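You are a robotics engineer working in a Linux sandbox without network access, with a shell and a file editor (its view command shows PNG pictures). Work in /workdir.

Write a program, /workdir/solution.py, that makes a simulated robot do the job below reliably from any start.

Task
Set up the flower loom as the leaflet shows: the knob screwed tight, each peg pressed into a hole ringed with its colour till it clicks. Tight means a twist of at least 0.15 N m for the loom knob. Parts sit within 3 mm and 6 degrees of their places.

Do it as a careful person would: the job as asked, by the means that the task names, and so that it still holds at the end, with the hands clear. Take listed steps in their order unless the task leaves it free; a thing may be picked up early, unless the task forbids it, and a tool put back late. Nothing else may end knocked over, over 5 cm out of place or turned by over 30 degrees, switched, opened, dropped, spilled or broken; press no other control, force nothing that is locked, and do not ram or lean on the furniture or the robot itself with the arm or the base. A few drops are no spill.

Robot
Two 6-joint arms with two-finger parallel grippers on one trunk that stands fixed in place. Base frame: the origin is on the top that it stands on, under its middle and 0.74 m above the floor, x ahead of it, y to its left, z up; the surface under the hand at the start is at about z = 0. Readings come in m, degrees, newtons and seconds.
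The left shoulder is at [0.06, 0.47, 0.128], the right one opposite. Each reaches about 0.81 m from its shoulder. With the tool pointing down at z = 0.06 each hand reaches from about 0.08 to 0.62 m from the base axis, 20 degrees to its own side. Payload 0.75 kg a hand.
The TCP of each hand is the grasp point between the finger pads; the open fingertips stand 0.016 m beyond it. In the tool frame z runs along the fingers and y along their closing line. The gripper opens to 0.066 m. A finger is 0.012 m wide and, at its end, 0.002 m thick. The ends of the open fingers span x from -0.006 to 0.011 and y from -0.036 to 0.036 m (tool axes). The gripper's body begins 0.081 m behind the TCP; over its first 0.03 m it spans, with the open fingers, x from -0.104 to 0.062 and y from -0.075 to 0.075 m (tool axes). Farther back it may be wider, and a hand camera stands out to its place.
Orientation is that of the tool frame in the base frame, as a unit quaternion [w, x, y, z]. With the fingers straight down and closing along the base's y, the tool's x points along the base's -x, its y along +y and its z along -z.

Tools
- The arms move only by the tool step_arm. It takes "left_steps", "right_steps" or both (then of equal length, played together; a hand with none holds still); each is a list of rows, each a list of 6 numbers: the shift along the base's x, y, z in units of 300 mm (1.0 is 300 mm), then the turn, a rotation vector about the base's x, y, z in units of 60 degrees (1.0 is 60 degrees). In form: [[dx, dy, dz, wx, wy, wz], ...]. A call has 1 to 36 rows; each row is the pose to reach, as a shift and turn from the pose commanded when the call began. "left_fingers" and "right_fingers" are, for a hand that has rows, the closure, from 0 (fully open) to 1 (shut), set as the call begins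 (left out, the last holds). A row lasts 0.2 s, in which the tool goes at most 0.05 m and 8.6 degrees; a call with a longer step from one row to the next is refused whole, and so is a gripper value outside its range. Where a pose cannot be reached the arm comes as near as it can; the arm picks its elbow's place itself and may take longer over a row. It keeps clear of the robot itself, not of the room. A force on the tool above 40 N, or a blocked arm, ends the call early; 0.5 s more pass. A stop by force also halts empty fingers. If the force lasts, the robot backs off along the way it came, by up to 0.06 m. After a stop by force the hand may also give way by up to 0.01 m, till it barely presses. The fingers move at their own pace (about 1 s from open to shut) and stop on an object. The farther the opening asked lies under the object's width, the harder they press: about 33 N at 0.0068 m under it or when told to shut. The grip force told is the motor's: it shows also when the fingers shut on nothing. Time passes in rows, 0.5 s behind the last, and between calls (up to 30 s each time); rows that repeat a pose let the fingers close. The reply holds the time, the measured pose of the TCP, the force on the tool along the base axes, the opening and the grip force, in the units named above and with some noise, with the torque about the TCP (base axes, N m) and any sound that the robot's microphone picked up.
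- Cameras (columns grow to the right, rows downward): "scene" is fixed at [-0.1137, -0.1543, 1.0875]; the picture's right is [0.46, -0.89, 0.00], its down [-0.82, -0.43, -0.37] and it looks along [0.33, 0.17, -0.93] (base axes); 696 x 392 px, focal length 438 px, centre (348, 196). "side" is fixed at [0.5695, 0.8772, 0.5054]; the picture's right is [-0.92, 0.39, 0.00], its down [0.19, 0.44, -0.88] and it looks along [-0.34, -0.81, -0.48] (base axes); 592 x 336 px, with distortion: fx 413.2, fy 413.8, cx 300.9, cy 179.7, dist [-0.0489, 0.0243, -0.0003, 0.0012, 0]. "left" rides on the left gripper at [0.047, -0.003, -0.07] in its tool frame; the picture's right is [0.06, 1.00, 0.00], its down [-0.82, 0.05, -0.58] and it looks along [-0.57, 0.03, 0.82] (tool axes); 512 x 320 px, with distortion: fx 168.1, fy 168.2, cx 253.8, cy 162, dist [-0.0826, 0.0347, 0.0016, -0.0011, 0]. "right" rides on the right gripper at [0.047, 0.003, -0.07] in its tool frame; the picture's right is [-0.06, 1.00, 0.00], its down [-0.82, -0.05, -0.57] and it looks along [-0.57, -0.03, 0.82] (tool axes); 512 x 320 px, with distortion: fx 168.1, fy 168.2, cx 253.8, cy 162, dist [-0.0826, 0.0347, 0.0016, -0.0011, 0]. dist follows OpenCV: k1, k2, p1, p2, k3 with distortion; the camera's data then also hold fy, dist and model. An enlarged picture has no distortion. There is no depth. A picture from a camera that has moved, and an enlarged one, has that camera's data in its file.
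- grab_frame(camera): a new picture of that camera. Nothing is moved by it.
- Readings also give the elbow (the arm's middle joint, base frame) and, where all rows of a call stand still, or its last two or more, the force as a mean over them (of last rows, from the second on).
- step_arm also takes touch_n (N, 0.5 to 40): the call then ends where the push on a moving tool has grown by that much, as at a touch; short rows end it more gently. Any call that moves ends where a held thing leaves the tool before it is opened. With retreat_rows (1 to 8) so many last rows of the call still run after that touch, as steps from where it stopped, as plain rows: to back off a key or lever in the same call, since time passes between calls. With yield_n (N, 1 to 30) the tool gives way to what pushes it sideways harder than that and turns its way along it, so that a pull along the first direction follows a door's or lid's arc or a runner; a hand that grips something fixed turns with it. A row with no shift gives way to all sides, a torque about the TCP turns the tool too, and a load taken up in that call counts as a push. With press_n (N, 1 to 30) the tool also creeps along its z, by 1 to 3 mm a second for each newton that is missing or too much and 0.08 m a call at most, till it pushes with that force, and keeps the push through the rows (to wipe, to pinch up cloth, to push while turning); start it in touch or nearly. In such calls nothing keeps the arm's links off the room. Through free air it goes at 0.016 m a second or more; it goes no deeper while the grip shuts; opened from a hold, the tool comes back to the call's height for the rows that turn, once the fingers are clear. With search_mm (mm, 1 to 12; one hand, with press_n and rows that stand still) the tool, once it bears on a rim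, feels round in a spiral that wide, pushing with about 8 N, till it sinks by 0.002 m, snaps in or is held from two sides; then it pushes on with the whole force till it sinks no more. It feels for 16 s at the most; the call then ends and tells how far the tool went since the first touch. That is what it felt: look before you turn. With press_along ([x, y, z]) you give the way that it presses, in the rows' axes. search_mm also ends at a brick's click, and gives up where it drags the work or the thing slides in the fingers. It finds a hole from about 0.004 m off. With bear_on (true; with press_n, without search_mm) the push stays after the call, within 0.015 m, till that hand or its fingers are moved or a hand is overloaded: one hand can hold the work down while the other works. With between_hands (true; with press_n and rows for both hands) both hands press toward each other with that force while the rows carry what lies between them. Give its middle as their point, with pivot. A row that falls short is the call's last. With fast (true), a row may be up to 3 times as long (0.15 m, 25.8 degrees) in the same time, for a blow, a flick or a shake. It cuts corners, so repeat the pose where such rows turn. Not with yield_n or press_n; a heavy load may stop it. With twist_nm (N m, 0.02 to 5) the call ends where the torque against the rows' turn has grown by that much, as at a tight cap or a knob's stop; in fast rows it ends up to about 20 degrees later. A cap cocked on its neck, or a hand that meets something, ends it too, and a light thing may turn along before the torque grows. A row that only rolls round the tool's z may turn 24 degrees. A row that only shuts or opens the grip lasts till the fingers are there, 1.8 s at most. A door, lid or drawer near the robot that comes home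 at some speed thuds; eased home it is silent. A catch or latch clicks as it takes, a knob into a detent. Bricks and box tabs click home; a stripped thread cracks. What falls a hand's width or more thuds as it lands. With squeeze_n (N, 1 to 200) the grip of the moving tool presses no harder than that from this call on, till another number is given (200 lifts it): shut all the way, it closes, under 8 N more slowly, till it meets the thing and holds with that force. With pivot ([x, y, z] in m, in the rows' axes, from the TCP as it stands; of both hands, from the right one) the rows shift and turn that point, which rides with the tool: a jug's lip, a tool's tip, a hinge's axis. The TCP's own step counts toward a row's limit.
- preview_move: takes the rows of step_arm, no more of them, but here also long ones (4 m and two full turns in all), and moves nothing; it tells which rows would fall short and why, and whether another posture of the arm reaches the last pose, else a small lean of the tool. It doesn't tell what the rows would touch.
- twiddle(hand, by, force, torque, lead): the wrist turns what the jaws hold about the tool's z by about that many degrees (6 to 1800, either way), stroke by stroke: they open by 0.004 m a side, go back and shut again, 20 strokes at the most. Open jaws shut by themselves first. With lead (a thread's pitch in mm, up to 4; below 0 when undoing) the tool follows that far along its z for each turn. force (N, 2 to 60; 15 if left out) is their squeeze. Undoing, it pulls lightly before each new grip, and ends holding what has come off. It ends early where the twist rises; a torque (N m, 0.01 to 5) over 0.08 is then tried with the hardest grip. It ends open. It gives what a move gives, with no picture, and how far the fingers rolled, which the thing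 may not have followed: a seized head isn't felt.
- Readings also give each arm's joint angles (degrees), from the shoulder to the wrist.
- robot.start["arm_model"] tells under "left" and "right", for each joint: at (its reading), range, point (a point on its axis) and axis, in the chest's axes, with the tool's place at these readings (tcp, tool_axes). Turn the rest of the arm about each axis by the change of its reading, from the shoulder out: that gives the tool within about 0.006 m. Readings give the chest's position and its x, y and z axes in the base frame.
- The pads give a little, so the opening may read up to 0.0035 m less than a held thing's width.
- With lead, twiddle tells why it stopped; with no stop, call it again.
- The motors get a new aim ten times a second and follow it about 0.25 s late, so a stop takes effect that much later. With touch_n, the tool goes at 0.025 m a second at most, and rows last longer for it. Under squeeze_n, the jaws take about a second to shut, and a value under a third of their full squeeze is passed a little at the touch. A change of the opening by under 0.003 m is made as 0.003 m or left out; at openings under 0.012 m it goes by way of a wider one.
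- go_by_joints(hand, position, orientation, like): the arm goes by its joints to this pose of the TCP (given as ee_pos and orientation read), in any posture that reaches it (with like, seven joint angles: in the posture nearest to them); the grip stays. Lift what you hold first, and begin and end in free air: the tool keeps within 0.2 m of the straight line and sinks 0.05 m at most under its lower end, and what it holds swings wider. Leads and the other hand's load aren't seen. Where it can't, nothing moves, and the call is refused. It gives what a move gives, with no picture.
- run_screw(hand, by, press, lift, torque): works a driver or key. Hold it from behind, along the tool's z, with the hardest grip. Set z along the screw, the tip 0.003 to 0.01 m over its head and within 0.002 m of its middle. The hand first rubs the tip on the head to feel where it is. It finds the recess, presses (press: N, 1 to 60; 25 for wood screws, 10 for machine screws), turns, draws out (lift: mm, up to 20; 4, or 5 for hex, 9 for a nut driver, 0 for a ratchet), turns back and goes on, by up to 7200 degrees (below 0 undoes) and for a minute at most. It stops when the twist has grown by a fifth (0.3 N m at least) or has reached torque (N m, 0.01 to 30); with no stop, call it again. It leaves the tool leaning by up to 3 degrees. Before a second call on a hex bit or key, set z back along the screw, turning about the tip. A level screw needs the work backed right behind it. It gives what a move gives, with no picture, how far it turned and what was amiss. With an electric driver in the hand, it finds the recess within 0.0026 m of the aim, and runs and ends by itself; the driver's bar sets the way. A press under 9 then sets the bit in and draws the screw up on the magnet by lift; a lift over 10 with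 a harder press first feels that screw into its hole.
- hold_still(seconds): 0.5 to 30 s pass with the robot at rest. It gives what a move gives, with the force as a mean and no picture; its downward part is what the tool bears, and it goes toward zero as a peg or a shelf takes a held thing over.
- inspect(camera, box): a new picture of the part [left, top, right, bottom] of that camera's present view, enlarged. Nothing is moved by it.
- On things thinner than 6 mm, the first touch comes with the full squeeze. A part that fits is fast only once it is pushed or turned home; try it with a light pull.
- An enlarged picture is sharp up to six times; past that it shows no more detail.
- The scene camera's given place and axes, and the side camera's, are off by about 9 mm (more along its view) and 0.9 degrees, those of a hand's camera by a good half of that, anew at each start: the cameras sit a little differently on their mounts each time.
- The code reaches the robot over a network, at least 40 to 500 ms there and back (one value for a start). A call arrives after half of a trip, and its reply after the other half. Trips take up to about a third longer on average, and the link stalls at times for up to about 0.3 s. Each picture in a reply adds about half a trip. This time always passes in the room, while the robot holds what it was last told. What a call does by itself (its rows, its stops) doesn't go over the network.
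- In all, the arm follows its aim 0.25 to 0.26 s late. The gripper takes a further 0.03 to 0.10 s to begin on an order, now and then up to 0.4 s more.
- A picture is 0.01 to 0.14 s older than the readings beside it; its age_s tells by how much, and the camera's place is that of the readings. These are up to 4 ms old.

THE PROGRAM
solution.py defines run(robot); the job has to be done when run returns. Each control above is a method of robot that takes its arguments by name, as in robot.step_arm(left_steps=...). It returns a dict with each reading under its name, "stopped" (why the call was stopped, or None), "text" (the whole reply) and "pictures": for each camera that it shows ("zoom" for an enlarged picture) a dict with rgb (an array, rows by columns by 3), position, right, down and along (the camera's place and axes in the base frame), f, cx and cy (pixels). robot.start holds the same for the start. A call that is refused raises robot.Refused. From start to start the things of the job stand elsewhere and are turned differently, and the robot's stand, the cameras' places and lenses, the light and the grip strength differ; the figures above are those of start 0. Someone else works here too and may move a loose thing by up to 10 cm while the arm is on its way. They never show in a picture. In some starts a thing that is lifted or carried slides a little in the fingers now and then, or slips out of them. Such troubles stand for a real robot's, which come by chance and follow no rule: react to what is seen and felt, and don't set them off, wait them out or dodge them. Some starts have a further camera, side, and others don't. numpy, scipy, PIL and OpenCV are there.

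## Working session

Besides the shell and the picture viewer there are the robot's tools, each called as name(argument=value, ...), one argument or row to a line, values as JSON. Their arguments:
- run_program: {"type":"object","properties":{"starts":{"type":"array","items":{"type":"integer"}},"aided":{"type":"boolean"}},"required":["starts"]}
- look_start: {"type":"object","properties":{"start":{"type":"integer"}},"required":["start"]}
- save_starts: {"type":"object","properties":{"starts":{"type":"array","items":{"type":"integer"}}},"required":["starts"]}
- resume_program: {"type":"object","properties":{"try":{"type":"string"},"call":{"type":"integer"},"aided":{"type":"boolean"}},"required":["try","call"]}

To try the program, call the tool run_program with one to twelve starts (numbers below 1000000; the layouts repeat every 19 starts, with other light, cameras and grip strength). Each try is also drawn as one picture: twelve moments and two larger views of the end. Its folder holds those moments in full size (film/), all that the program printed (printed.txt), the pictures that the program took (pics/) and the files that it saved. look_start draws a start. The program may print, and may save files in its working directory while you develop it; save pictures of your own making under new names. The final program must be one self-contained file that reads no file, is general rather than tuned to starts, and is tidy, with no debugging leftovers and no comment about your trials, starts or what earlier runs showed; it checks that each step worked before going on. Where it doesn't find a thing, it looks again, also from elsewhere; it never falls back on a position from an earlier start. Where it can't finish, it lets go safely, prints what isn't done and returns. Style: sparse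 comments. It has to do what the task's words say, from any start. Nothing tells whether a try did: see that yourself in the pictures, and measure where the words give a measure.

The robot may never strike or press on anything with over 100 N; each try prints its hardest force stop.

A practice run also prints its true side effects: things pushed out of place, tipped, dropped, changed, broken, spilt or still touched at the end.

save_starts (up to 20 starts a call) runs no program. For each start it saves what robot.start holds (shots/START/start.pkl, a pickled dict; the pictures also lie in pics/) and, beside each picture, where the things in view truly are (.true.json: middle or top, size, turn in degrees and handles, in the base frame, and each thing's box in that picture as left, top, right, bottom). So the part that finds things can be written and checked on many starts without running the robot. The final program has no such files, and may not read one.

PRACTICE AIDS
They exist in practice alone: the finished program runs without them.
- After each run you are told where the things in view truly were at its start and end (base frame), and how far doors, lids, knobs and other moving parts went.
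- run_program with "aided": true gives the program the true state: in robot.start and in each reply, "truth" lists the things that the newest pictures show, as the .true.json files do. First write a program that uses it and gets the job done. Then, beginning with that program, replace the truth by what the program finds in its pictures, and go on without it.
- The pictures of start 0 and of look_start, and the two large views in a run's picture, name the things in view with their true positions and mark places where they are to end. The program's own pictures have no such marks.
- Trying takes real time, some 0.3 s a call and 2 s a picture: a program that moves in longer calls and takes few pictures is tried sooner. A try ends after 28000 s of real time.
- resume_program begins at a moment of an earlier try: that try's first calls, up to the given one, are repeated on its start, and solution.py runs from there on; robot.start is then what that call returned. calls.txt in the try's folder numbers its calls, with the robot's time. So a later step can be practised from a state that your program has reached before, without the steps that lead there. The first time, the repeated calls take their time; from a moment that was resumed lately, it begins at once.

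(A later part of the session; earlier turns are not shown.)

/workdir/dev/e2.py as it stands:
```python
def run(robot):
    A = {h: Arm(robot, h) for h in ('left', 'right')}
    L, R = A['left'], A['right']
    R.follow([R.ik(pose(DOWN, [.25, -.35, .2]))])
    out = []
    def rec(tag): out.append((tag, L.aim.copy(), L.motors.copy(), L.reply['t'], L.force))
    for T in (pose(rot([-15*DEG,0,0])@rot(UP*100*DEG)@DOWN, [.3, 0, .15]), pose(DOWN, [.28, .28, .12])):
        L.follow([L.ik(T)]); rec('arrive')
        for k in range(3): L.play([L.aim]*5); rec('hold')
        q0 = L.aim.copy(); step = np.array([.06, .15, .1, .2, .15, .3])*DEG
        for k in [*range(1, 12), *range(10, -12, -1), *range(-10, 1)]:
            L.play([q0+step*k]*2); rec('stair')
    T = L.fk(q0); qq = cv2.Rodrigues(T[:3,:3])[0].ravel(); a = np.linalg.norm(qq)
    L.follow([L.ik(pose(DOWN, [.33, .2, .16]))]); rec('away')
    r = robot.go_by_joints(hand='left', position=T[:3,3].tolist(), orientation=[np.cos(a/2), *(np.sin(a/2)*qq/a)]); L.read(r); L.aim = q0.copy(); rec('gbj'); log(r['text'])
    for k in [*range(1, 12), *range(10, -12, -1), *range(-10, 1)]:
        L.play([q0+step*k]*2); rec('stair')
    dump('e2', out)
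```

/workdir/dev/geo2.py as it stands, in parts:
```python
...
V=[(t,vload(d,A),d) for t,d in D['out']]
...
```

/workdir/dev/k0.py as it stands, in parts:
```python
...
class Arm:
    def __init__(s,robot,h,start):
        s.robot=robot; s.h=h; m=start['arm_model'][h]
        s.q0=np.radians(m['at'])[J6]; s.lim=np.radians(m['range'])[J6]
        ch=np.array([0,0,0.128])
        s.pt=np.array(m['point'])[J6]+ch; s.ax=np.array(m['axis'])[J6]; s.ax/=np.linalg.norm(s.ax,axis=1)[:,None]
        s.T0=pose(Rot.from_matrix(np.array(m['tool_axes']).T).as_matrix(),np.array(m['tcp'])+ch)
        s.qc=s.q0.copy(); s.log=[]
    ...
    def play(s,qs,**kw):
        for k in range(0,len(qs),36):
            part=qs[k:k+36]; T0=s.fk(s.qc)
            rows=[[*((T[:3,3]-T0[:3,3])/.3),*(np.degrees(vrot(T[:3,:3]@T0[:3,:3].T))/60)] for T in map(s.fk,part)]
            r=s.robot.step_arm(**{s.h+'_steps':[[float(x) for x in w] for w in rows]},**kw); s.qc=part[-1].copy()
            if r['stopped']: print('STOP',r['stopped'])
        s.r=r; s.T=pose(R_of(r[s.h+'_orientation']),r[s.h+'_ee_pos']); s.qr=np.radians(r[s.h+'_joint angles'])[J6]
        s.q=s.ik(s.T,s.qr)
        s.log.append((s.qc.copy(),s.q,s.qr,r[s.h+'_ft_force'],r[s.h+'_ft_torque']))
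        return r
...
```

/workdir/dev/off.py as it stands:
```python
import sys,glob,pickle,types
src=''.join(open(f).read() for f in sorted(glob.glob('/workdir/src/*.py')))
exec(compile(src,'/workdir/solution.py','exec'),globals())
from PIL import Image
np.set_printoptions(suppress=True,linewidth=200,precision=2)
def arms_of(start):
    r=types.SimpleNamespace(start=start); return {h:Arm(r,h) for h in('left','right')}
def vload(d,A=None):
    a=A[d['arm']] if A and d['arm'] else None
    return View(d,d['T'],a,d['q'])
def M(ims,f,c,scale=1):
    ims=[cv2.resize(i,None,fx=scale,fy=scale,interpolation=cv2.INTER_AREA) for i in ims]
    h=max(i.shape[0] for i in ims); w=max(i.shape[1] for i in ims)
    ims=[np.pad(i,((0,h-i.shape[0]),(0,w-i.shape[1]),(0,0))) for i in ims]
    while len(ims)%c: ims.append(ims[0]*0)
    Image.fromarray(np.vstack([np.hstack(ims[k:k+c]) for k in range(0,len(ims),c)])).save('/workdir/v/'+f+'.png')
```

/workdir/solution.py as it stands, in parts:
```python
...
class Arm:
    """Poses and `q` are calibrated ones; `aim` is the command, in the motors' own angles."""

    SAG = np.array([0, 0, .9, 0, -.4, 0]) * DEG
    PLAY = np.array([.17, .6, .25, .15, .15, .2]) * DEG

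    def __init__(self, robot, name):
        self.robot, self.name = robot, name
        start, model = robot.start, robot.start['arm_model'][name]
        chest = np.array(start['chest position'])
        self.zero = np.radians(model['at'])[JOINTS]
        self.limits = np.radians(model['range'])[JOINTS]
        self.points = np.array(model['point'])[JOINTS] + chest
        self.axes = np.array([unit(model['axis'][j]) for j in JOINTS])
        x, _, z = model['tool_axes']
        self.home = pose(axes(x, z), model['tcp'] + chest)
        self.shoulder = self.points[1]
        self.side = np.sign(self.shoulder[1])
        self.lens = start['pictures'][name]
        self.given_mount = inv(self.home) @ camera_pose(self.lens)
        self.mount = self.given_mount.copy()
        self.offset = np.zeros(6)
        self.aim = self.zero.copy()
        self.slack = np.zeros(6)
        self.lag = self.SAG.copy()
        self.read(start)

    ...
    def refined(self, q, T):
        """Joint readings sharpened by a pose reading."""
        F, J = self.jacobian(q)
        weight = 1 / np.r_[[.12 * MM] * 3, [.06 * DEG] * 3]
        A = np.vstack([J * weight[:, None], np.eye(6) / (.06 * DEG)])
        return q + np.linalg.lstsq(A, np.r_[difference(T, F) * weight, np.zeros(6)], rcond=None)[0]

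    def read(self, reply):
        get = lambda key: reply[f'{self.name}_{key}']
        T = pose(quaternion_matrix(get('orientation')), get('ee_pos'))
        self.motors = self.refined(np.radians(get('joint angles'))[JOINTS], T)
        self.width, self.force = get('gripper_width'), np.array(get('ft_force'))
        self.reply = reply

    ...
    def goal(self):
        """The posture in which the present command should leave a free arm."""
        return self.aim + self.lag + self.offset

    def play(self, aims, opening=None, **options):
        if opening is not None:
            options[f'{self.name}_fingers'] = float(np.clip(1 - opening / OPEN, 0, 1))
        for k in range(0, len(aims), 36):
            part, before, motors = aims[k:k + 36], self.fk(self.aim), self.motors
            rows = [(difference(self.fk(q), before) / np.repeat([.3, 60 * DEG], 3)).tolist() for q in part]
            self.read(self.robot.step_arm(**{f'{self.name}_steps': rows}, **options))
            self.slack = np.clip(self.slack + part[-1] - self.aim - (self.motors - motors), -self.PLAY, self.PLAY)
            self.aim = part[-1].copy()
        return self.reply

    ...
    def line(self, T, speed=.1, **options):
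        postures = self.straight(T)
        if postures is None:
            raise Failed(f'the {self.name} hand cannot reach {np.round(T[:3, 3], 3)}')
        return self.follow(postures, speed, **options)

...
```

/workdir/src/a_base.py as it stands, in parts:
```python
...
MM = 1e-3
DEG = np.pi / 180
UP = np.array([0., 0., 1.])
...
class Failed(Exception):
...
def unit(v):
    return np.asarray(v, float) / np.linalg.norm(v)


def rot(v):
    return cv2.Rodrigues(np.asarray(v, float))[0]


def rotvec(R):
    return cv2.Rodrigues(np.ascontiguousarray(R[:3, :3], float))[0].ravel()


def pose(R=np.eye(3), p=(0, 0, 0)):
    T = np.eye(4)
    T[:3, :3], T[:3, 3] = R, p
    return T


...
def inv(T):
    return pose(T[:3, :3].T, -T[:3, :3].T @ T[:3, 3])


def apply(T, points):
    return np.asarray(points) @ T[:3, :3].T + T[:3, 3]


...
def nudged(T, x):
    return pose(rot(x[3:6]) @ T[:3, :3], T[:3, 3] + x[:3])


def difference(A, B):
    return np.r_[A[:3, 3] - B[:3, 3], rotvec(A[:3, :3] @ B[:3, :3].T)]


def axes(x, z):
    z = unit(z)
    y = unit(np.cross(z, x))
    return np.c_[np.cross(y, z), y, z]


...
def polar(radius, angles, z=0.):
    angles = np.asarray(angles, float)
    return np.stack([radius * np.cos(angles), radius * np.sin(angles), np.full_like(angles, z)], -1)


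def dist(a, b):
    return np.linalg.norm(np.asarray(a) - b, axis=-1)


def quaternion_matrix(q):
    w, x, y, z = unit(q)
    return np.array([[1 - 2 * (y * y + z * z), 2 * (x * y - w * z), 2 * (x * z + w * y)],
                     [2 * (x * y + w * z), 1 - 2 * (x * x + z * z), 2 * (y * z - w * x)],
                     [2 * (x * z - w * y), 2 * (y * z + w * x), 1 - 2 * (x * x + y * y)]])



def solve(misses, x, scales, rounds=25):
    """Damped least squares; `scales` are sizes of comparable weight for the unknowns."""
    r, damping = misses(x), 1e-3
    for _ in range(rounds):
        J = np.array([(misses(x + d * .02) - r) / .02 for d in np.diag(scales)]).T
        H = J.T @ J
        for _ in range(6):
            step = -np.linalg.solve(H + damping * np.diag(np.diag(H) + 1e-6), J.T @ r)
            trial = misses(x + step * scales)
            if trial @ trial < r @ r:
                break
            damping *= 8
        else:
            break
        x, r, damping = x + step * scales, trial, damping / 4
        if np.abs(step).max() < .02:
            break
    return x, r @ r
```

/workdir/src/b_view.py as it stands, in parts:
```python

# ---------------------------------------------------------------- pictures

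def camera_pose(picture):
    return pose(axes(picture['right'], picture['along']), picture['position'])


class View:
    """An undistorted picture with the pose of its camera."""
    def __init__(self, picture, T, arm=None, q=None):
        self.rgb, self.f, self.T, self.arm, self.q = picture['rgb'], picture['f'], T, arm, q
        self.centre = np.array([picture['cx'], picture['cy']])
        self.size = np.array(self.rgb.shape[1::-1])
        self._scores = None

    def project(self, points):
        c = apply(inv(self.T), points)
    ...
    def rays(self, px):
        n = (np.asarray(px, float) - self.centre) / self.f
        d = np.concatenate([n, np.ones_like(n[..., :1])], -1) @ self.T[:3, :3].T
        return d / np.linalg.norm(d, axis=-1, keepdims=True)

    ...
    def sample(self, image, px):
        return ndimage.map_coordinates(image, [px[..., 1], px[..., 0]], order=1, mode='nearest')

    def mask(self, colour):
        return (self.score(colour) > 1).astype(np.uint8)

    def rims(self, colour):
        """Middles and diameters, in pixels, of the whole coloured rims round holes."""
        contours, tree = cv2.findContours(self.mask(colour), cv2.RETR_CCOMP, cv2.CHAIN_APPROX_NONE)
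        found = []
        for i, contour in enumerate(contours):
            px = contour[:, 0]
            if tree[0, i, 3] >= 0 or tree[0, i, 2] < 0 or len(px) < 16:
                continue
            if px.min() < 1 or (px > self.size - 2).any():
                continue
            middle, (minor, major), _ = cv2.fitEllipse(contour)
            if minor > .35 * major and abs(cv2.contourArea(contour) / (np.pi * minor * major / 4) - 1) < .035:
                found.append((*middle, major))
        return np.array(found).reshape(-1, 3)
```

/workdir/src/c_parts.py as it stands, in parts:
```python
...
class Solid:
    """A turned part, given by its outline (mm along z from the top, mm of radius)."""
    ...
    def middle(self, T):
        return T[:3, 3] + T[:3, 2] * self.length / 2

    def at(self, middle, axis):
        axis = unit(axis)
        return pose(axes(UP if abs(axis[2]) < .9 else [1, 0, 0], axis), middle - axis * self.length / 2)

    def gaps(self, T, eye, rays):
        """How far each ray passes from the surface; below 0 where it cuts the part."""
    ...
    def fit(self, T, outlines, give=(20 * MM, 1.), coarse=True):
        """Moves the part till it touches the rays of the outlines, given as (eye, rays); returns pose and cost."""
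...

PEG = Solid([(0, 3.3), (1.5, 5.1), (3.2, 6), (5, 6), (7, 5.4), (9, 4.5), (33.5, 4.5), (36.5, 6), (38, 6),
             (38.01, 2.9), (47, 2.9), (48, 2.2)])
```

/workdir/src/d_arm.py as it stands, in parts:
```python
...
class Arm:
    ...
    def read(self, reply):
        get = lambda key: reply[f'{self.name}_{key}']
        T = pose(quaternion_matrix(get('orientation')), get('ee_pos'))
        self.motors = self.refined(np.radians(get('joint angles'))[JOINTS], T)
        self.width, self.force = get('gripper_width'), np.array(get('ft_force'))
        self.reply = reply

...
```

View /workdir/v/a.png

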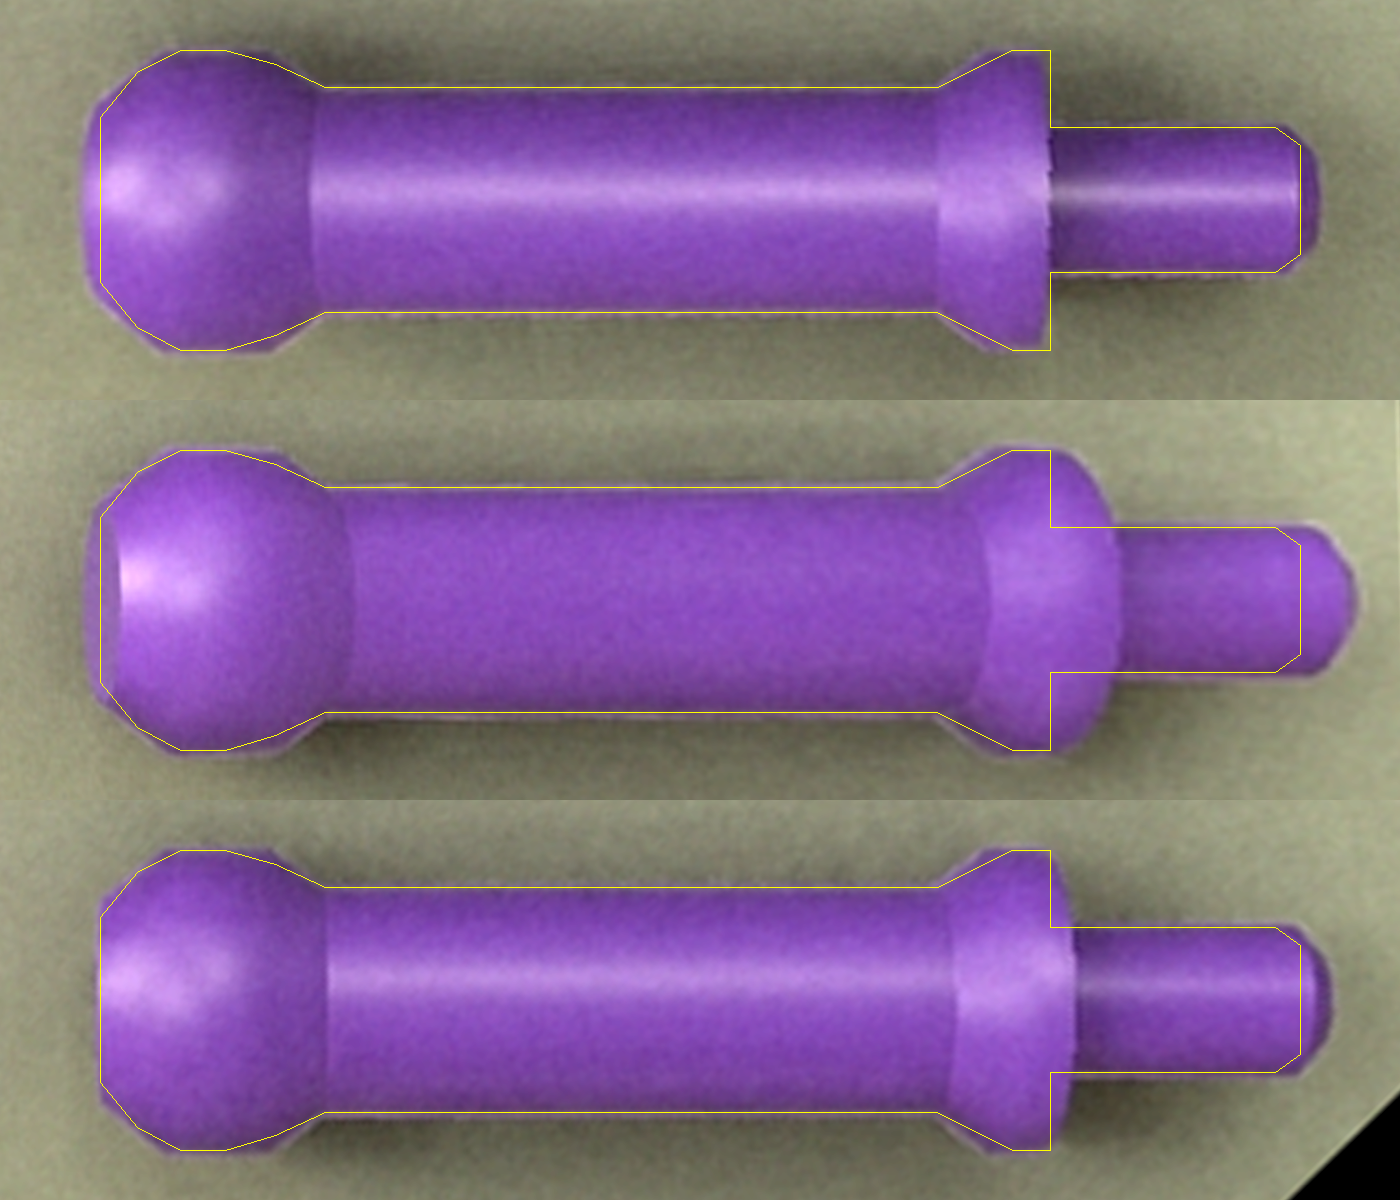

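```bash
cd /workdir && python3 - <<'E'
s=open('src/b_view.py').read()
s=s.replace('''    def rims(self, colour):''','''    def outline(self, mask, count=90):
        """The eye and the rays past the edge of a mask, but not where a finger or the frame cuts it."""
        contours, _ = cv2.findContours(mask, cv2.RETR_EXTERNAL, cv2.CHAIN_APPROX_NONE)
        px = np.vstack([c[:, 0] for c in contours] + [np.zeros((0, 2))])
        soft = cv2.GaussianBlur(mask.astype(np.float32), (0, 0), 1.5)
        inward = np.stack([self.sample(cv2.Sobel(soft, cv2.CV_32F, *d), px) for d in ((1, 0), (0, 1))], -1)
        inward /= dist(inward, 0)[:, None] + 1e-9
        keep = ((px > 1) & (px < self.size - 2)).all(1) & (self.sample(self.fingers, px) < .5)
        px = (px - .5 * inward)[keep]
        return self.T[:3, 3], self.rays(px[np.linspace(0, len(px) - 1, min(count, len(px))).astype(int)])

    def rims(self, colour):''')
s=s.replace("self._scores = None\n","self._scores = None\n        self.fingers = np.zeros(self.rgb.shape[:2], np.uint8)\n",1)
open('src/b_view.py','w').write(s)
E
cat > dev/m4.py <<'E'
from geo2 import *
def blob(v,col):
    n,l,st,_=cv2.connectedComponentsWithStats(v.mask(col)); return (l==1+st[1:,4].argmax()).astype('u1')
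O=[V[i][1].outline(blob(V[i][1],'purple'),400) for i in (28,29,30)]
T,c=PEG.fit(PEG.at(np.array([.139,.202,.01]),polar(1,0.)),O)
def mk(p): return Solid([(0,p[0]),(p[1],6),(p[2],6),(p[3],p[4]),(p[5],p[4]),(p[6],6),(p[7],6),(p[7]+.01,p[8]),(p[9],p[8]),(48,p[10])])
p=np.array([3.3,2.9,7.3,9,4.5,33.5,35.6,37.8,2.85,47,2.])
for it in range(3):
    S=mk(p); Ts=[S.fit(T,[o],coarse=False) for o in O]; print([(S.middle(t)[2].round(4),round(c,3)) for t,c in Ts])
    f=lambda p: (lambda S: np.concatenate([S.gaps(t,*o) for (t,_),o in zip(Ts,O)])*1e3)(mk(p))
    r=f(p); J=np.array([(f(p+d*.3)-f(p-d*.3))/.6 for d in np.eye(11)]).T; p=p-np.linalg.solve(J.T@J+.3*np.eye(11),J.T@r); print(p,r.std(),r.mean())
E
cd dev; python3 m4.py
```

```text
[(np.float64(0.0056), np.float64(0.081)), (np.float64(0.0039), np.float64(0.036)), (np.float64(0.0047), np.float64(0.064))]
[ 3.48  2.78  6.89  9.19  4.42 33.12 35.51 37.65  2.97 47.07  2.23] 0.15685647951078174 -0.026775386485113798
[(np.float64(0.0052), np.float64(0.046)), (np.float64(0.0044), np.float64(0.029)), (np.float64(0.0052), np.float64(0.048))]
[ 3.57  2.79  6.67  9.04  4.45 33.05 35.4  37.45  2.99 47.08  2.39] 0.12862264430385434 -0.0018093302261597548
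[(np.float64(0.0053), np.float64(0.034)), (np.float64(0.0048), np.float64(0.028)), (np.float64(0.0052), np.float64(0.035))]
[ 3.7   2.78  6.51  8.85  4.48 32.98 35.41 37.39  3.02 47.01  2.4 ] 0.11260376806241111 -0.0034951131619164796
```

```bash
cd /workdir && python3 - <<'E'
s=open('src/c_parts.py').read()
i=s.index('PEG = Solid')
s=s[:i]+'''PEG = Solid([(0, 3.6), (2.8, 6), (6.7, 6), (8.9, 4.5), (33, 4.5), (35.4, 6), (37.5, 6), (37.6, 3), (47, 3), (48, 2.4)])
'''
open('src/c_parts.py','w').write(s)
s=open('src/a_base.py').read()
s=s.replace('''def solve(''','''def quaternion(R):
    v = rotvec(R)
    angle = np.linalg.norm(v)
    return np.r_[np.cos(angle / 2), v * np.sinc(angle / (2 * np.pi)) / 2]


def solve(''')
open('src/a_base.py','w').write(s)
E
cat > src/d_arm.py <<'E'


# ---------------------------------------------------------------- arms

JOINTS = [0, 1, 3, 4, 5, 6]
OPEN = 66 * MM
TIP = np.array([3, 0, 14]) * MM
ZONES = np.array([0, 5, 20, 35]) * MM


def hand_balls():
    """The shut hand as balls in the tool frame: place, radius and the side of the finger that each rides on."""
    balls = []
    for side, z in itertools.product((1, -1), np.r_[14:-9:-2, -13:-62:-7]):
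        r = 0 if z > -10 else 5
        low, high = np.interp(-z, [-14, 0, 20, 60], [-2.5, -7.5, -15, -28]), np.interp(-z, [-14, 0, 20, 60], [8.5, 11.5, 16.5, 28])
        inner, outer = .14 * (14 - z), 1.7 + .47 * (14 - z)
        for x in np.linspace(low + r, high - r, int((high - low) / (3 + r)) + 1):
            balls += [(x, side * y, z, r, side) for y in (inner + r, outer - r)]
    balls += [(x, y, -88, 20, 0) for x in (-12, 12) for y in range(-60, 61, 20)]
    balls += [(x, 0, z, 20, 0) for x in (28, 44) for z in (-88, -100)]
    balls += [(x, y, z, 20, 0) for x in (-40, -60, -80, -100) for y in (-6, 6) for z in (-106, -128)]
    balls += [(0, 0, z, 35, 0) for z in range(-125, -230, -25)]
    return np.array(balls) * [MM, MM, MM, MM, 1]


HAND = hand_balls()


def hand_at(T, opening):
    places = HAND[:, :3] + np.outer(HAND[:, 4], [0, opening / 2, 0])
    return np.c_[apply(T, places), HAND[:, 3]]


class Arm:
    """Poses and `q` are calibrated ones; `aim` is the command, in the motors' own angles."""

    PLAY = np.array([.12, .65, .28, .15, .17, .15]) * DEG

    def __init__(self, robot, name):
        self.robot, self.name = robot, name
        start, model = robot.start, robot.start['arm_model'][name]
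        chest = np.array(start['chest position'])
        self.zero = np.radians(model['at'])[JOINTS]
        self.limits = np.radians(model['range'])[JOINTS]
        self.points = np.array(model['point'])[JOINTS] + chest
        self.axes = np.array([unit(model['axis'][j]) for j in JOINTS])
        x, _, z = model['tool_axes']
        self.home = pose(axes(x, z), model['tcp'] + chest)
        self.shoulder = self.points[1]
        self.side = np.sign(self.shoulder[1])
        self.lens = start['pictures'][name]
        self.given_mount = inv(self.home) @ camera_pose(self.lens)
        self.mount = self.given_mount.copy()
        self.offset = np.zeros(6)
        self.aim = self.zero.copy()
        self.slack = np.zeros(6)
        self.sag = np.array([0, .5, .4, 0, 0, 0]) * DEG
        self.load = np.zeros((0, 4))
        self.read(start)

    def chain(self, q):
        T, points, spin = np.eye(4), [], []
        for p, a, angle in zip(self.points, self.axes, q - self.zero):
            points.append(T[:3, :3] @ p + T[:3, 3])
            spin.append(T[:3, :3] @ a)
            R = rot(a * angle)
            T = T @ pose(R, p - R @ p)
        return T @ self.home, np.array(points), np.array(spin)

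    def fk(self, q):
        return self.chain(q)[0]

    def jacobian(self, q):
        T, points, spin = self.chain(q)
        return T, np.vstack([np.cross(spin, T[:3, 3] - points).T, spin.T])

    def ik(self, T, margin=6 * DEG):
        """The posture with the elbow up and the wrist bent down, or None."""
        upper, fore = self.points[2] - self.shoulder, self.points[4] - self.points[2]
        a, b = dist(upper, 0), dist(fore, 0)
        wrist = T[:3, 3] - dist(self.home[:3, 3], self.points[4]) * T[:3, 2] - self.shoulder
        span = dist(wrist, 0)
        if not .1 < span < (a + b) * (1 - margin / 15):
            return None
        rise = np.arcsin(wrist[2] / span)
        high = rise + np.arccos((a * a + span * span - b * b) / (2 * a * span))
        low = rise - np.arccos((b * b + span * span - a * a) / (2 * b * span))
        bearing = np.arctan2(wrist[1], wrist[0])
        lift = np.arctan2(upper[2], upper[:2] @ unit(fore[:2])) - high
        forearm = rot(UP * bearing) @ rot([0, -low, 0])
        z, x = T[:3, 2] @ forearm, T[:3, 0] @ forearm
        roll, bend = np.arctan2(-z[1], -z[2]), np.arccos(np.clip(z[0], -1, 1))
        x = x @ rot([-roll, 0, 0]) @ rot([0, bend, 0])
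        q = np.array([bearing * self.axes[0, 2], self.zero[1] + lift, self.zero[2] + np.arcsin(fore[2] / b) - low - lift,
                      roll * self.axes[3] @ -unit(fore), bend, np.arctan2(-x[1], -x[2])])
        inside = (q > self.limits[:, 0] + margin) & (q < self.limits[:, 1] - margin)
        return q if inside.all() and bend > 3 * margin and abs(roll) < 130 * DEG else None

    def polished(self, q, T):
        F, J = self.jacobian(q)
        return q + np.linalg.solve(J, difference(T, F))

    def balls(self, q, opening=None):
        T, joints, _ = self.chain(q)
        links = np.vstack([np.linspace(joints[1], joints[2], 7), np.linspace(joints[2], joints[4], 7)])[2:]
        load = np.c_[apply(T, self.load[:, :3]), self.load[:, 3]]
        return np.vstack([hand_at(T, self.width if opening is None else opening), np.c_[links, [ZONES[-1]] * len(links)], load])

    def refined(self, q, T):
        """Joint readings sharpened by a pose reading."""
        F, J = self.jacobian(q)
        weight = 1 / np.r_[[.12 * MM] * 3, [.06 * DEG] * 3]
        A = np.vstack([J * weight[:, None], np.eye(6) / (.06 * DEG)])
        return q + np.linalg.lstsq(A, np.r_[difference(T, F) * weight, np.zeros(6)], rcond=None)[0]

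    def read(self, reply):
        get = lambda key: reply[f'{self.name}_{key}']
        T = pose(quaternion_matrix(get('orientation')), get('ee_pos'))
        self.motors = self.refined(np.radians(get('joint angles'))[JOINTS], T)
        self.width, self.force = get('gripper_width'), np.array(get('ft_force'))
        self.reply = reply

    @property
    def q(self):
        return self.motors + self.offset

    @property
    def T(self):
        return self.fk(self.q)

    @property
    def goal(self):
        """The posture in which the present command should leave a free arm."""
        return self.aim + self.sag - self.slack + self.offset

    def anchor(self):
        """Rows are relative to the last command; this makes that command a known one."""
        aim = self.motors - self.sag
        T = self.fk(aim)
        self.read(self.robot.go_by_joints(hand=self.name, position=T[:3, 3].tolist(), orientation=quaternion(T).tolist()))
        self.aim, self.slack = aim, np.clip(aim + self.sag - self.motors, -self.PLAY, self.PLAY)

    def play(self, aims, opening=None, **options):
        if opening is not None:
            options[f'{self.name}_fingers'] = float(np.clip(1 - opening / OPEN, 0, 1))
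        for k in range(0, len(aims), 36):
            part, before = aims[k:k + 36], self.fk(self.aim)
            rows = [(difference(self.fk(q), before) / np.repeat([.3, 60 * DEG], 3)).tolist() for q in part]
            self.read(self.robot.step_arm(**{f'{self.name}_steps': rows}, **options))
            for aim in part:
                self.aim, self.slack = aim, np.clip(self.slack + aim - self.aim, -self.PLAY, self.PLAY)
            if self.reply['stopped']:
                self.aim, self.slack = self.motors - self.sag, np.zeros(6)
                break
        return self.reply

    def follow(self, postures, speed=.2, rest=2, **options):
        """Runs through postures with a soft start and end, leading each joint by its friction."""
        path = np.array([self.goal, *postures])
        fine = np.concatenate([np.linspace(a, b, 8, endpoint=False) for a, b in zip(path, path[1:])] + [path[-1:]])
        poses = [self.fk(q) for q in fine]
        steps = np.array([difference(b, a) for a, b in zip(poses, poses[1:])])
        turn_rate = min(35, 10 + 150 * speed) * DEG
        seconds = np.maximum(dist(steps[:, :3], 0) / speed, dist(steps[:, 3:], 0) / turn_rate)
        clock = np.r_[0, np.cumsum(np.maximum(seconds, np.abs(np.diff(fine, axis=0)).max(1) / (50 * DEG)) + 1e-9)]
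        n = int(np.ceil(clock[-1] / .2))
        pace = np.ones(1) if n < 2 else np.r_[.5, np.ones(n - 1), .5]
        ticks = np.r_[0, np.cumsum(pace)] / pace.sum() * clock[-1]
        marks = np.array([np.interp(ticks, clock, column) for column in fine.T]).T
        aims, slack = [], self.slack
        for before, q in zip(marks, marks[1:]):
            slack = np.clip(slack + (q - before) * self.PLAY / (.1 * DEG), -self.PLAY, self.PLAY)
            aims.append(q - self.offset - self.sag + slack)
        return self.play(aims + aims[-1:] * rest, **options)

    def straight(self, T, q=None):
        start = self.fk(self.goal if q is None else q)
        d = difference(T, start)
        n = int(max(dist(d[:3], 0) / .012, dist(d[3:], 0) / (8 * DEG))) + 1
        poses = [nudged(start, d * k / n) for k in range(1, n + 1)]
        postures = [self.ik(P, margin=DEG) for P in poses]
        if any(q is None for q in postures):
            return None
        return [self.polished(q, P) for q, P in zip(postures, poses)]

    def line(self, T, speed=.1, **options):
        postures = self.straight(T)
        if postures is None:
            raise Failed(f'the {self.name} hand cannot reach {np.round(T[:3, 3], 3)}')
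        return self.follow(postures, speed, **options)

    def trim(self):
        """Takes the present sag as that of the free arm."""
        self.sag = self.motors - self.aim + self.slack

    def settle(self, T, across=.7 * MM, along=1.2 * MM, point=TIP, tries=5):
        """Corrects the pose in free air till a point of the tool is where it should be."""
        for left in range(tries, -1, -1):
            self.trim()
            miss = apply(inv(T) @ self.T, point) - point
            good = dist(miss[:2], 0) < across and abs(miss[2]) < along and dist(difference(T, self.T)[3:], 0) < 1.5 * DEG
            if good or not left:
                return good
            F, J = self.jacobian(self.q)
            J[:3] += np.cross(J[3:].T, F[:3, :3] @ point).T
            wanted = np.r_[apply(T, point) - apply(F, point), difference(T, F)[3:]]
            weigh = np.zeros((6, 6))
            weigh[:3, :3], weigh[3:, 3:] = T[:3, :3].T / np.c_[[across, across, along]] * 4, np.eye(3) / (.5 * DEG)
            A = np.vstack([weigh @ J, np.diag(self.PLAY / (.4 * DEG) ** 2)])
            self.follow([self.q + np.linalg.lstsq(A, np.r_[weigh @ wanted, np.zeros(6)], rcond=None)[0]], .03)

    def fingers(self, opening, **options):
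        rows = 2 + int(5 * abs(opening - self.width) / OPEN)
        return self.play([self.aim] * rows, opening, **options)

    def look(self, point=None, radius=None, box=None):
        """An enlarged picture of a ball of that radius, of a box, or the whole view."""
        size = np.array(self.lens['rgb'].shape[1::-1], float)
        middle, half = size / 2, size / 2
        if point is not None:
            c = apply(inv(self.T @ self.mount), point)
            depth = max(c[2], .02)
            n = c[:2] / depth
            k1, k2 = self.lens.get('dist', [0, 0])[:2]
            middle = n * (1 + k1 * (n @ n) + k2 * (n @ n) ** 2) * self.lens['f'] + [self.lens['cx'], self.lens['cy']]
            half = size / size[1] * np.clip(radius / depth * self.lens['f'] * (1 + n @ n / 2), size[1] / 12, size[1] / 2)
            middle = np.clip(middle, half, size - half)
        box = np.r_[middle - half, middle + half] if box is None else np.tile(size, 2) * box
        picture = self.robot.inspect(camera=self.name, box=np.round(box).astype(int).tolist())['pictures']['zoom']
        self.motors = self.refined(self.motors, camera_pose(picture) @ inv(self.given_mount))
        return View(picture, self.T @ self.mount, self, self.motors.copy())
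E
cat > dev/t1.py <<'E'
from off import *
import time
for s in (0,5):
  A=arms_of(pickle.load(open(f'/workdir/shots/{s}/start.pkl','rb')))
  rng=np.random.default_rng(0)
  for a in A.values():
    E=[]
    for k in range(200):
        q=np.radians(rng.uniform([-30,-50,40,-100,25,-160],[120,40,150,100,115,160])); p=a.ik(a.fk(q))
        if p is not None: E.append(np.degrees(p-q))
    print(len(E),np.median(np.abs(E),0),np.abs(E).max(0),a.axes[[0,3,5]].round(2).tolist())
print(HAND.shape)
E
cd dev; python3 t1.py
```

```text
198 [0.02 0.02 0.02 0.05 0.03 0.05] [179.99  36.43   0.12 206.57   4.45  71.31] [[0.0, 0.0, -1.0], [-0.64, 0.76, -0.1], [0.01, -0.01, 1.0]]
188 [  0.01   0.01   0.02   0.04   0.04 141.93] [180.07  25.73   0.1  192.17  12.87 318.14] [[0.0, 0.0, 1.0], [0.61, 0.79, 0.09], [-0.01, -0.01, -1.0]]
198 [0.01 0.01 0.01 0.04 0.03 0.05] [180.    36.37   0.07 206.63   4.49  71.29] [[0.0, 0.0, -1.0], [-0.62, 0.77, -0.16], [0.01, -0.01, 1.0]]
188 [  0.01   0.01   0.02   0.04   0.03 141.95] [180.    25.75   0.09 192.2   12.97 318.13] [[0.0, 0.0, 1.0], [0.63, 0.75, 0.19], [-0.01, -0.01, -1.0]]
(499, 5)
```

```bash
cd /workdir && sed -i 's/bend, np.arctan2(-x\[1\], -x\[2\])\])/bend, np.arctan2(x[1], -x[2]) * self.axes[5] @ self.home[:3, 2]])/' src/d_arm.py && cd dev && python3 t1.py && cat > t2.py <<'E'
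from off import *
A=arms_of(pickle.load(open(f'/workdir/shots/0/start.pkl','rb'))); G,K=A['left'],A['right']
# peg frame: z head->pin, x toward the giver's body
def giver(flip): 
    R=axes([0,0,-1 if not flip else 1],[-1,0,0]); return pose(R,np.array([-4.5,0,25])*MM-R@TIP)
def taker(phi,roll):
    R=rot(UP*(np.pi+roll))@rot([0,-phi,0]); return pose(R,np.array([0,0,11])*MM-R@TIP)
def gap(a,b): return (dist(a[:,None,:3],b[None,:,:3])-a[:,None,3]-b[None,:,3]).min()
big=HAND[:,3]>0
for flip in (0,1):
  for phi in (0,20,40):
    print(flip,phi,[round(1e3*gap(hand_at(giver(flip),.009)[big],hand_at(taker(phi*DEG,r*DEG),.025)[big])) for r in (0,45,90,135,180)],[round(1e3*gap(hand_at(giver(flip),.009),hand_at(taker(phi*DEG,r*DEG),.012))) for r in (0,45,90,135,180)])
for flip,roll in ((0,0),(0,60),(0,-60),(1,90),(1,-90)):
 for phi in (0,20,35):
  res=[]
  for x,y,z in itertools.product((.2,.3),(0.,.1,.2),(.13,.17)):
   for az,el,sp in itertools.product(range(0,181,20),(0,15,30,45,60),range(-60,61,20)):
    a=polar(np.cos(el*DEG),az*DEG,-np.sin(el*DEG)); H=pose(rot(a*sp*DEG)@axes(UP,a),[x,y,z])
    q1=G.ik(H@giver(flip))
    if q1 is None: continue
    q2=K.ik(H@taker(phi*DEG,roll*DEG))
    if q2 is None: continue
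    m=min(q1[4],q2[4])/DEG
    if m<30 or max(abs(q1[3]),abs(q2[3]))>100*DEG: continue
    b=np.vstack([G.balls(q1),K.balls(q2)]); low=(b[:,2]-b[:,3]).min()
    if low<.095: continue
    res.append((round(m),x,y,z,az,el,sp,round(low,3),np.degrees(q1).round().tolist(),np.degrees(q2).round().tolist()))
  res.sort(reverse=True); print(flip,roll,phi,len(res))
  for yy in (0,.2): print('   ',[r for r in res if r[2]==yy][:1])
E
python3 t2.py
```

```text
198 [0.02 0.02 0.02 0.05 0.03 0.05] [179.99  36.43   0.12 206.57   4.45  71.31] [[0.0, 0.0, -1.0], [-0.64, 0.76, -0.1], [0.01, -0.01, 1.0]]
188 [0.01 0.01 0.02 0.04 0.04 0.05] [180.07  25.73   0.1  192.17  12.87  63.82] [[0.0, 0.0, 1.0], [0.61, 0.79, 0.09], [-0.01, -0.01, -1.0]]
198 [0.01 0.01 0.01 0.04 0.03 0.05] [180.    36.37   0.07 206.63   4.49  71.29] [[0.0, 0.0, -1.0], [-0.62, 0.77, -0.16], [0.01, -0.01, 1.0]]
188 [0.01 0.01 0.02 0.04 0.03 0.05] [180.    25.75   0.09 192.2   12.97  63.8 ] [[0.0, 0.0, 1.0], [0.63, 0.75, 0.19], [-0.01, -0.01, -1.0]]
(499, 5)
0 0 [27, 24, 24, 24, 28] [6, 6, 6, 6, 6]
0 20 [33, 26, 20, 20, 20] [7, 5, 4, 6, 4]
0 40 [38, 27, 14, 6, -15] [5, 4, 3, 4, -15]
1 0 [-7, 19, 17, 20, 25] [-7, 5, 4, 5, 5]
1 20 [30, 23, 15, 3, -1] [7, 4, 3, 3, -1]
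1 40 [35, 24, 10, -18, -25] [5, 3, 2, -18, -25]
0 0 0 627
    [(112, 0.3, 0.0, 0.17, 160, 30, -40, np.float64(0.132), [80.0, 51.0, 35.0, -46.0, 115.0, -121.0], [45.0, 52.0, 36.0, 58.0, 112.0, -141.0])]
    [(65, 0.2, 0.2, 0.13, 40, 45, 0, np.float64(0.101), [31.0, 1.0, 123.0, 43.0, 78.0, 53.0], [87.0, 56.0, 29.0, -35.0, 65.0, 53.0])]
0 0 20 347
    [(115, 0.2, 0.0, 0.17, 160, 30, -40, np.float64(0.127), [90.0, 47.0, 41.0, -41.0, 119.0, -110.0], [53.0, 49.0, 53.0, 68.0, 115.0, -146.0])]
    [(72, 0.2, 0.2, 0.17, 120, 30, -40, np.float64(0.121), [97.0, -15.0, 132.0, -50.0, 76.0, -113.0], [62.0, 63.0, 26.0, 75.0, 72.0, -119.0])]
0 0 35 173
    [(114, 0.2, 0.0, 0.17, 140, 30, -60, np.float64(0.11), [94.0, 48.0, 49.0, -55.0, 119.0, -121.0], [52.0, 49.0, 57.0, 72.0, 114.0, -161.0])]
    [(67, 0.2, 0.2, 0.17, 100, 30, -60, np.float64(0.11), [103.0, -12.0, 140.0, -66.0, 79.0, -108.0], [62.0, 58.0, 38.0, 83.0, 67.0, -143.0])]
0 60 0 552
    [(113, 0.3, 0.0, 0.17, 160, 30, -40, np.float64(0.132), [80.0, 51.0, 35.0, -46.0, 115.0, -121.0], [46.0, 54.0, 33.0, 59.0, 113.0, -80.0])]
    [(64, 0.2, 0.2, 0.13, 40, 45, 0, np.float64(0.099), [31.0, 1.0, 123.0, 43.0, 78.0, 53.0], [87.0, 54.0, 32.0, -35.0, 64.0, 114.0])]
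0 60 20 422
    [(114, 0.2, 0.0, 0.17, 180, 15, -20, np.float64(0.102), [83.0, 43.0, 38.0, -18.0, 117.0, -100.0], [51.0, 49.0, 63.0, 80.0, 114.0, -76.0])]
    [(72, 0.2, 0.2, 0.17, 40, 15, 0, np.float64(0.1), [47.0, -10.0, 114.0, 15.0, 78.0, 84.0], [95.0, 63.0, 31.0, -87.0, 72.0, 150.0])]
0 60 35 322
    [(108, 0.3, 0.0, 0.17, 180, 30, -20, np.float64(0.107), [78.0, 45.0, 39.0, -34.0, 108.0, -104.0], [42.0, 59.0, 42.0, 83.0, 115.0, -69.0])]
    [(69, 0.2, 0.2, 0.17, 60, 15, 20, np.float64(0.099), [45.0, -2.0, 107.0, 19.0, 91.0, 100.0], [94.0, 60.0, 37.0, -85.0, 69.0, 168.0])]
0 -60 0 501
    [(112, 0.3, 0.0, 0.17, 160, 30, -40, np.float64(0.132), [80.0, 51.0, 35.0, -46.0, 115.0, -121.0], [45.0, 52.0, 37.0, 58.0, 112.0, 158.0])]
    [(66, 0.2, 0.2, 0.13, 40, 45, 0, np.float64(0.099), [31.0, 1.0, 123.0, 43.0, 78.0, 53.0], [87.0, 56.0, 28.0, -35.0, 66.0, -7.0])]
0 -60 20 346
    [(111, 0.3, 0.0, 0.17, 140, 30, -60, np.float64(0.122), [83.0, 49.0, 48.0, -59.0, 111.0, -128.0], [47.0, 55.0, 27.0, 52.0, 115.0, 153.0])]
    [(69, 0.2, 0.2, 0.17, 20, 15, 40, np.float64(0.101), [56.0, 20.0, 84.0, 2.0, 118.0, 71.0], [94.0, 60.0, 44.0, -100.0, 69.0, 87.0])]
0 -60 35 226
    [(116, 0.2, 0.0, 0.17, 140, 30, -60, np.float64(0.122), [94.0, 48.0, 49.0, -55.0, 119.0, -121.0], [58.0, 47.0, 40.0, 45.0, 116.0, 154.0])]
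    [(71, 0.2, 0.2, 0.17, 120, 30, 40, np.float64(0.099), [29.0, -18.0, 135.0, 52.0, 73.0, 117.0], [62.0, 62.0, 40.0, 98.0, 71.0, -121.0])]
1 90 0 647
    [(113, 0.3, 0.0, 0.17, 160, 30, -40, np.float64(0.133), [80.0, 52.0, 32.0, -46.0, 116.0, 57.0], [46.0, 54.0, 32.0, 59.0, 113.0, -50.0])]
    [(63, 0.2, 0.2, 0.13, 40, 45, 20, np.float64(0.097), [37.0, 12.0, 109.0, 35.0, 94.0, -121.0], [87.0, 53.0, 34.0, -35.0, 63.0, 165.0])]
1 90 20 737
    [(109, 0.3, 0.0, 0.17, 180, 30, -20, np.float64(0.126), [77.0, 46.0, 37.0, -34.0, 109.0, 75.0], [44.0, 55.0, 35.0, 66.0, 113.0, -40.0])]
    [(71, 0.2, 0.2, 0.17, 140, 45, -60, np.float64(0.119), [97.0, 11.0, 116.0, -52.0, 102.0, 97.0], [64.0, 59.0, 25.0, 59.0, 71.0, -49.0])]
1 90 35 673
    [(111, 0.3, 0.0, 0.17, 20, 60, 0, np.float64(0.131), [44.0, 57.0, 31.0, 58.0, 114.0, -102.0], [78.0, 51.0, 31.0, -45.0, 111.0, 145.0])]
    [(72, 0.2, 0.2, 0.17, 160, 30, -40, np.float64(0.107), [90.0, 6.0, 109.0, -36.0, 99.0, 86.0], [62.0, 62.0, 34.0, 86.0, 72.0, -53.0])]
1 -90 0 641
    [(112, 0.3, 0.0, 0.17, 160, 30, -40, np.float64(0.133), [80.0, 52.0, 32.0, -46.0, 116.0, 57.0], [45.0, 53.0, 36.0, 58.0, 112.0, 128.0])]
    [(66, 0.2, 0.2, 0.13, 40, 45, 20, np.float64(0.097), [37.0, 12.0, 109.0, 35.0, 94.0, -121.0], [87.0, 56.0, 28.0, -35.0, 66.0, -17.0])]
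1 -90 20 624
    [(113, 0.2, 0.0, 0.17, 160, 45, -40, np.float64(0.13), [93.0, 45.0, 51.0, -50.0, 113.0, 81.0], [62.0, 44.0, 40.0, 31.0, 115.0, 135.0])]
    [(69, 0.2, 0.2, 0.17, 120, 15, 60, np.float64(0.106), [27.0, -1.0, 124.0, 53.0, 92.0, -58.0], [62.0, 60.0, 44.0, 98.0, 69.0, -134.0])]
1 -90 35 521
    [(112, 0.2, 0.0, 0.17, 140, 60, -60, np.float64(0.117), [96.0, 47.0, 60.0, -66.0, 112.0, 89.0], [72.0, 46.0, 30.0, 6.0, 120.0, 139.0])]
    [(68, 0.2, 0.2, 0.17, 0, 60, -20, np.float64(0.136), [32.0, 13.0, 109.0, 47.0, 101.0, -147.0], [81.0, 52.0, 26.0, -9.0, 68.0, -37.0])]
```

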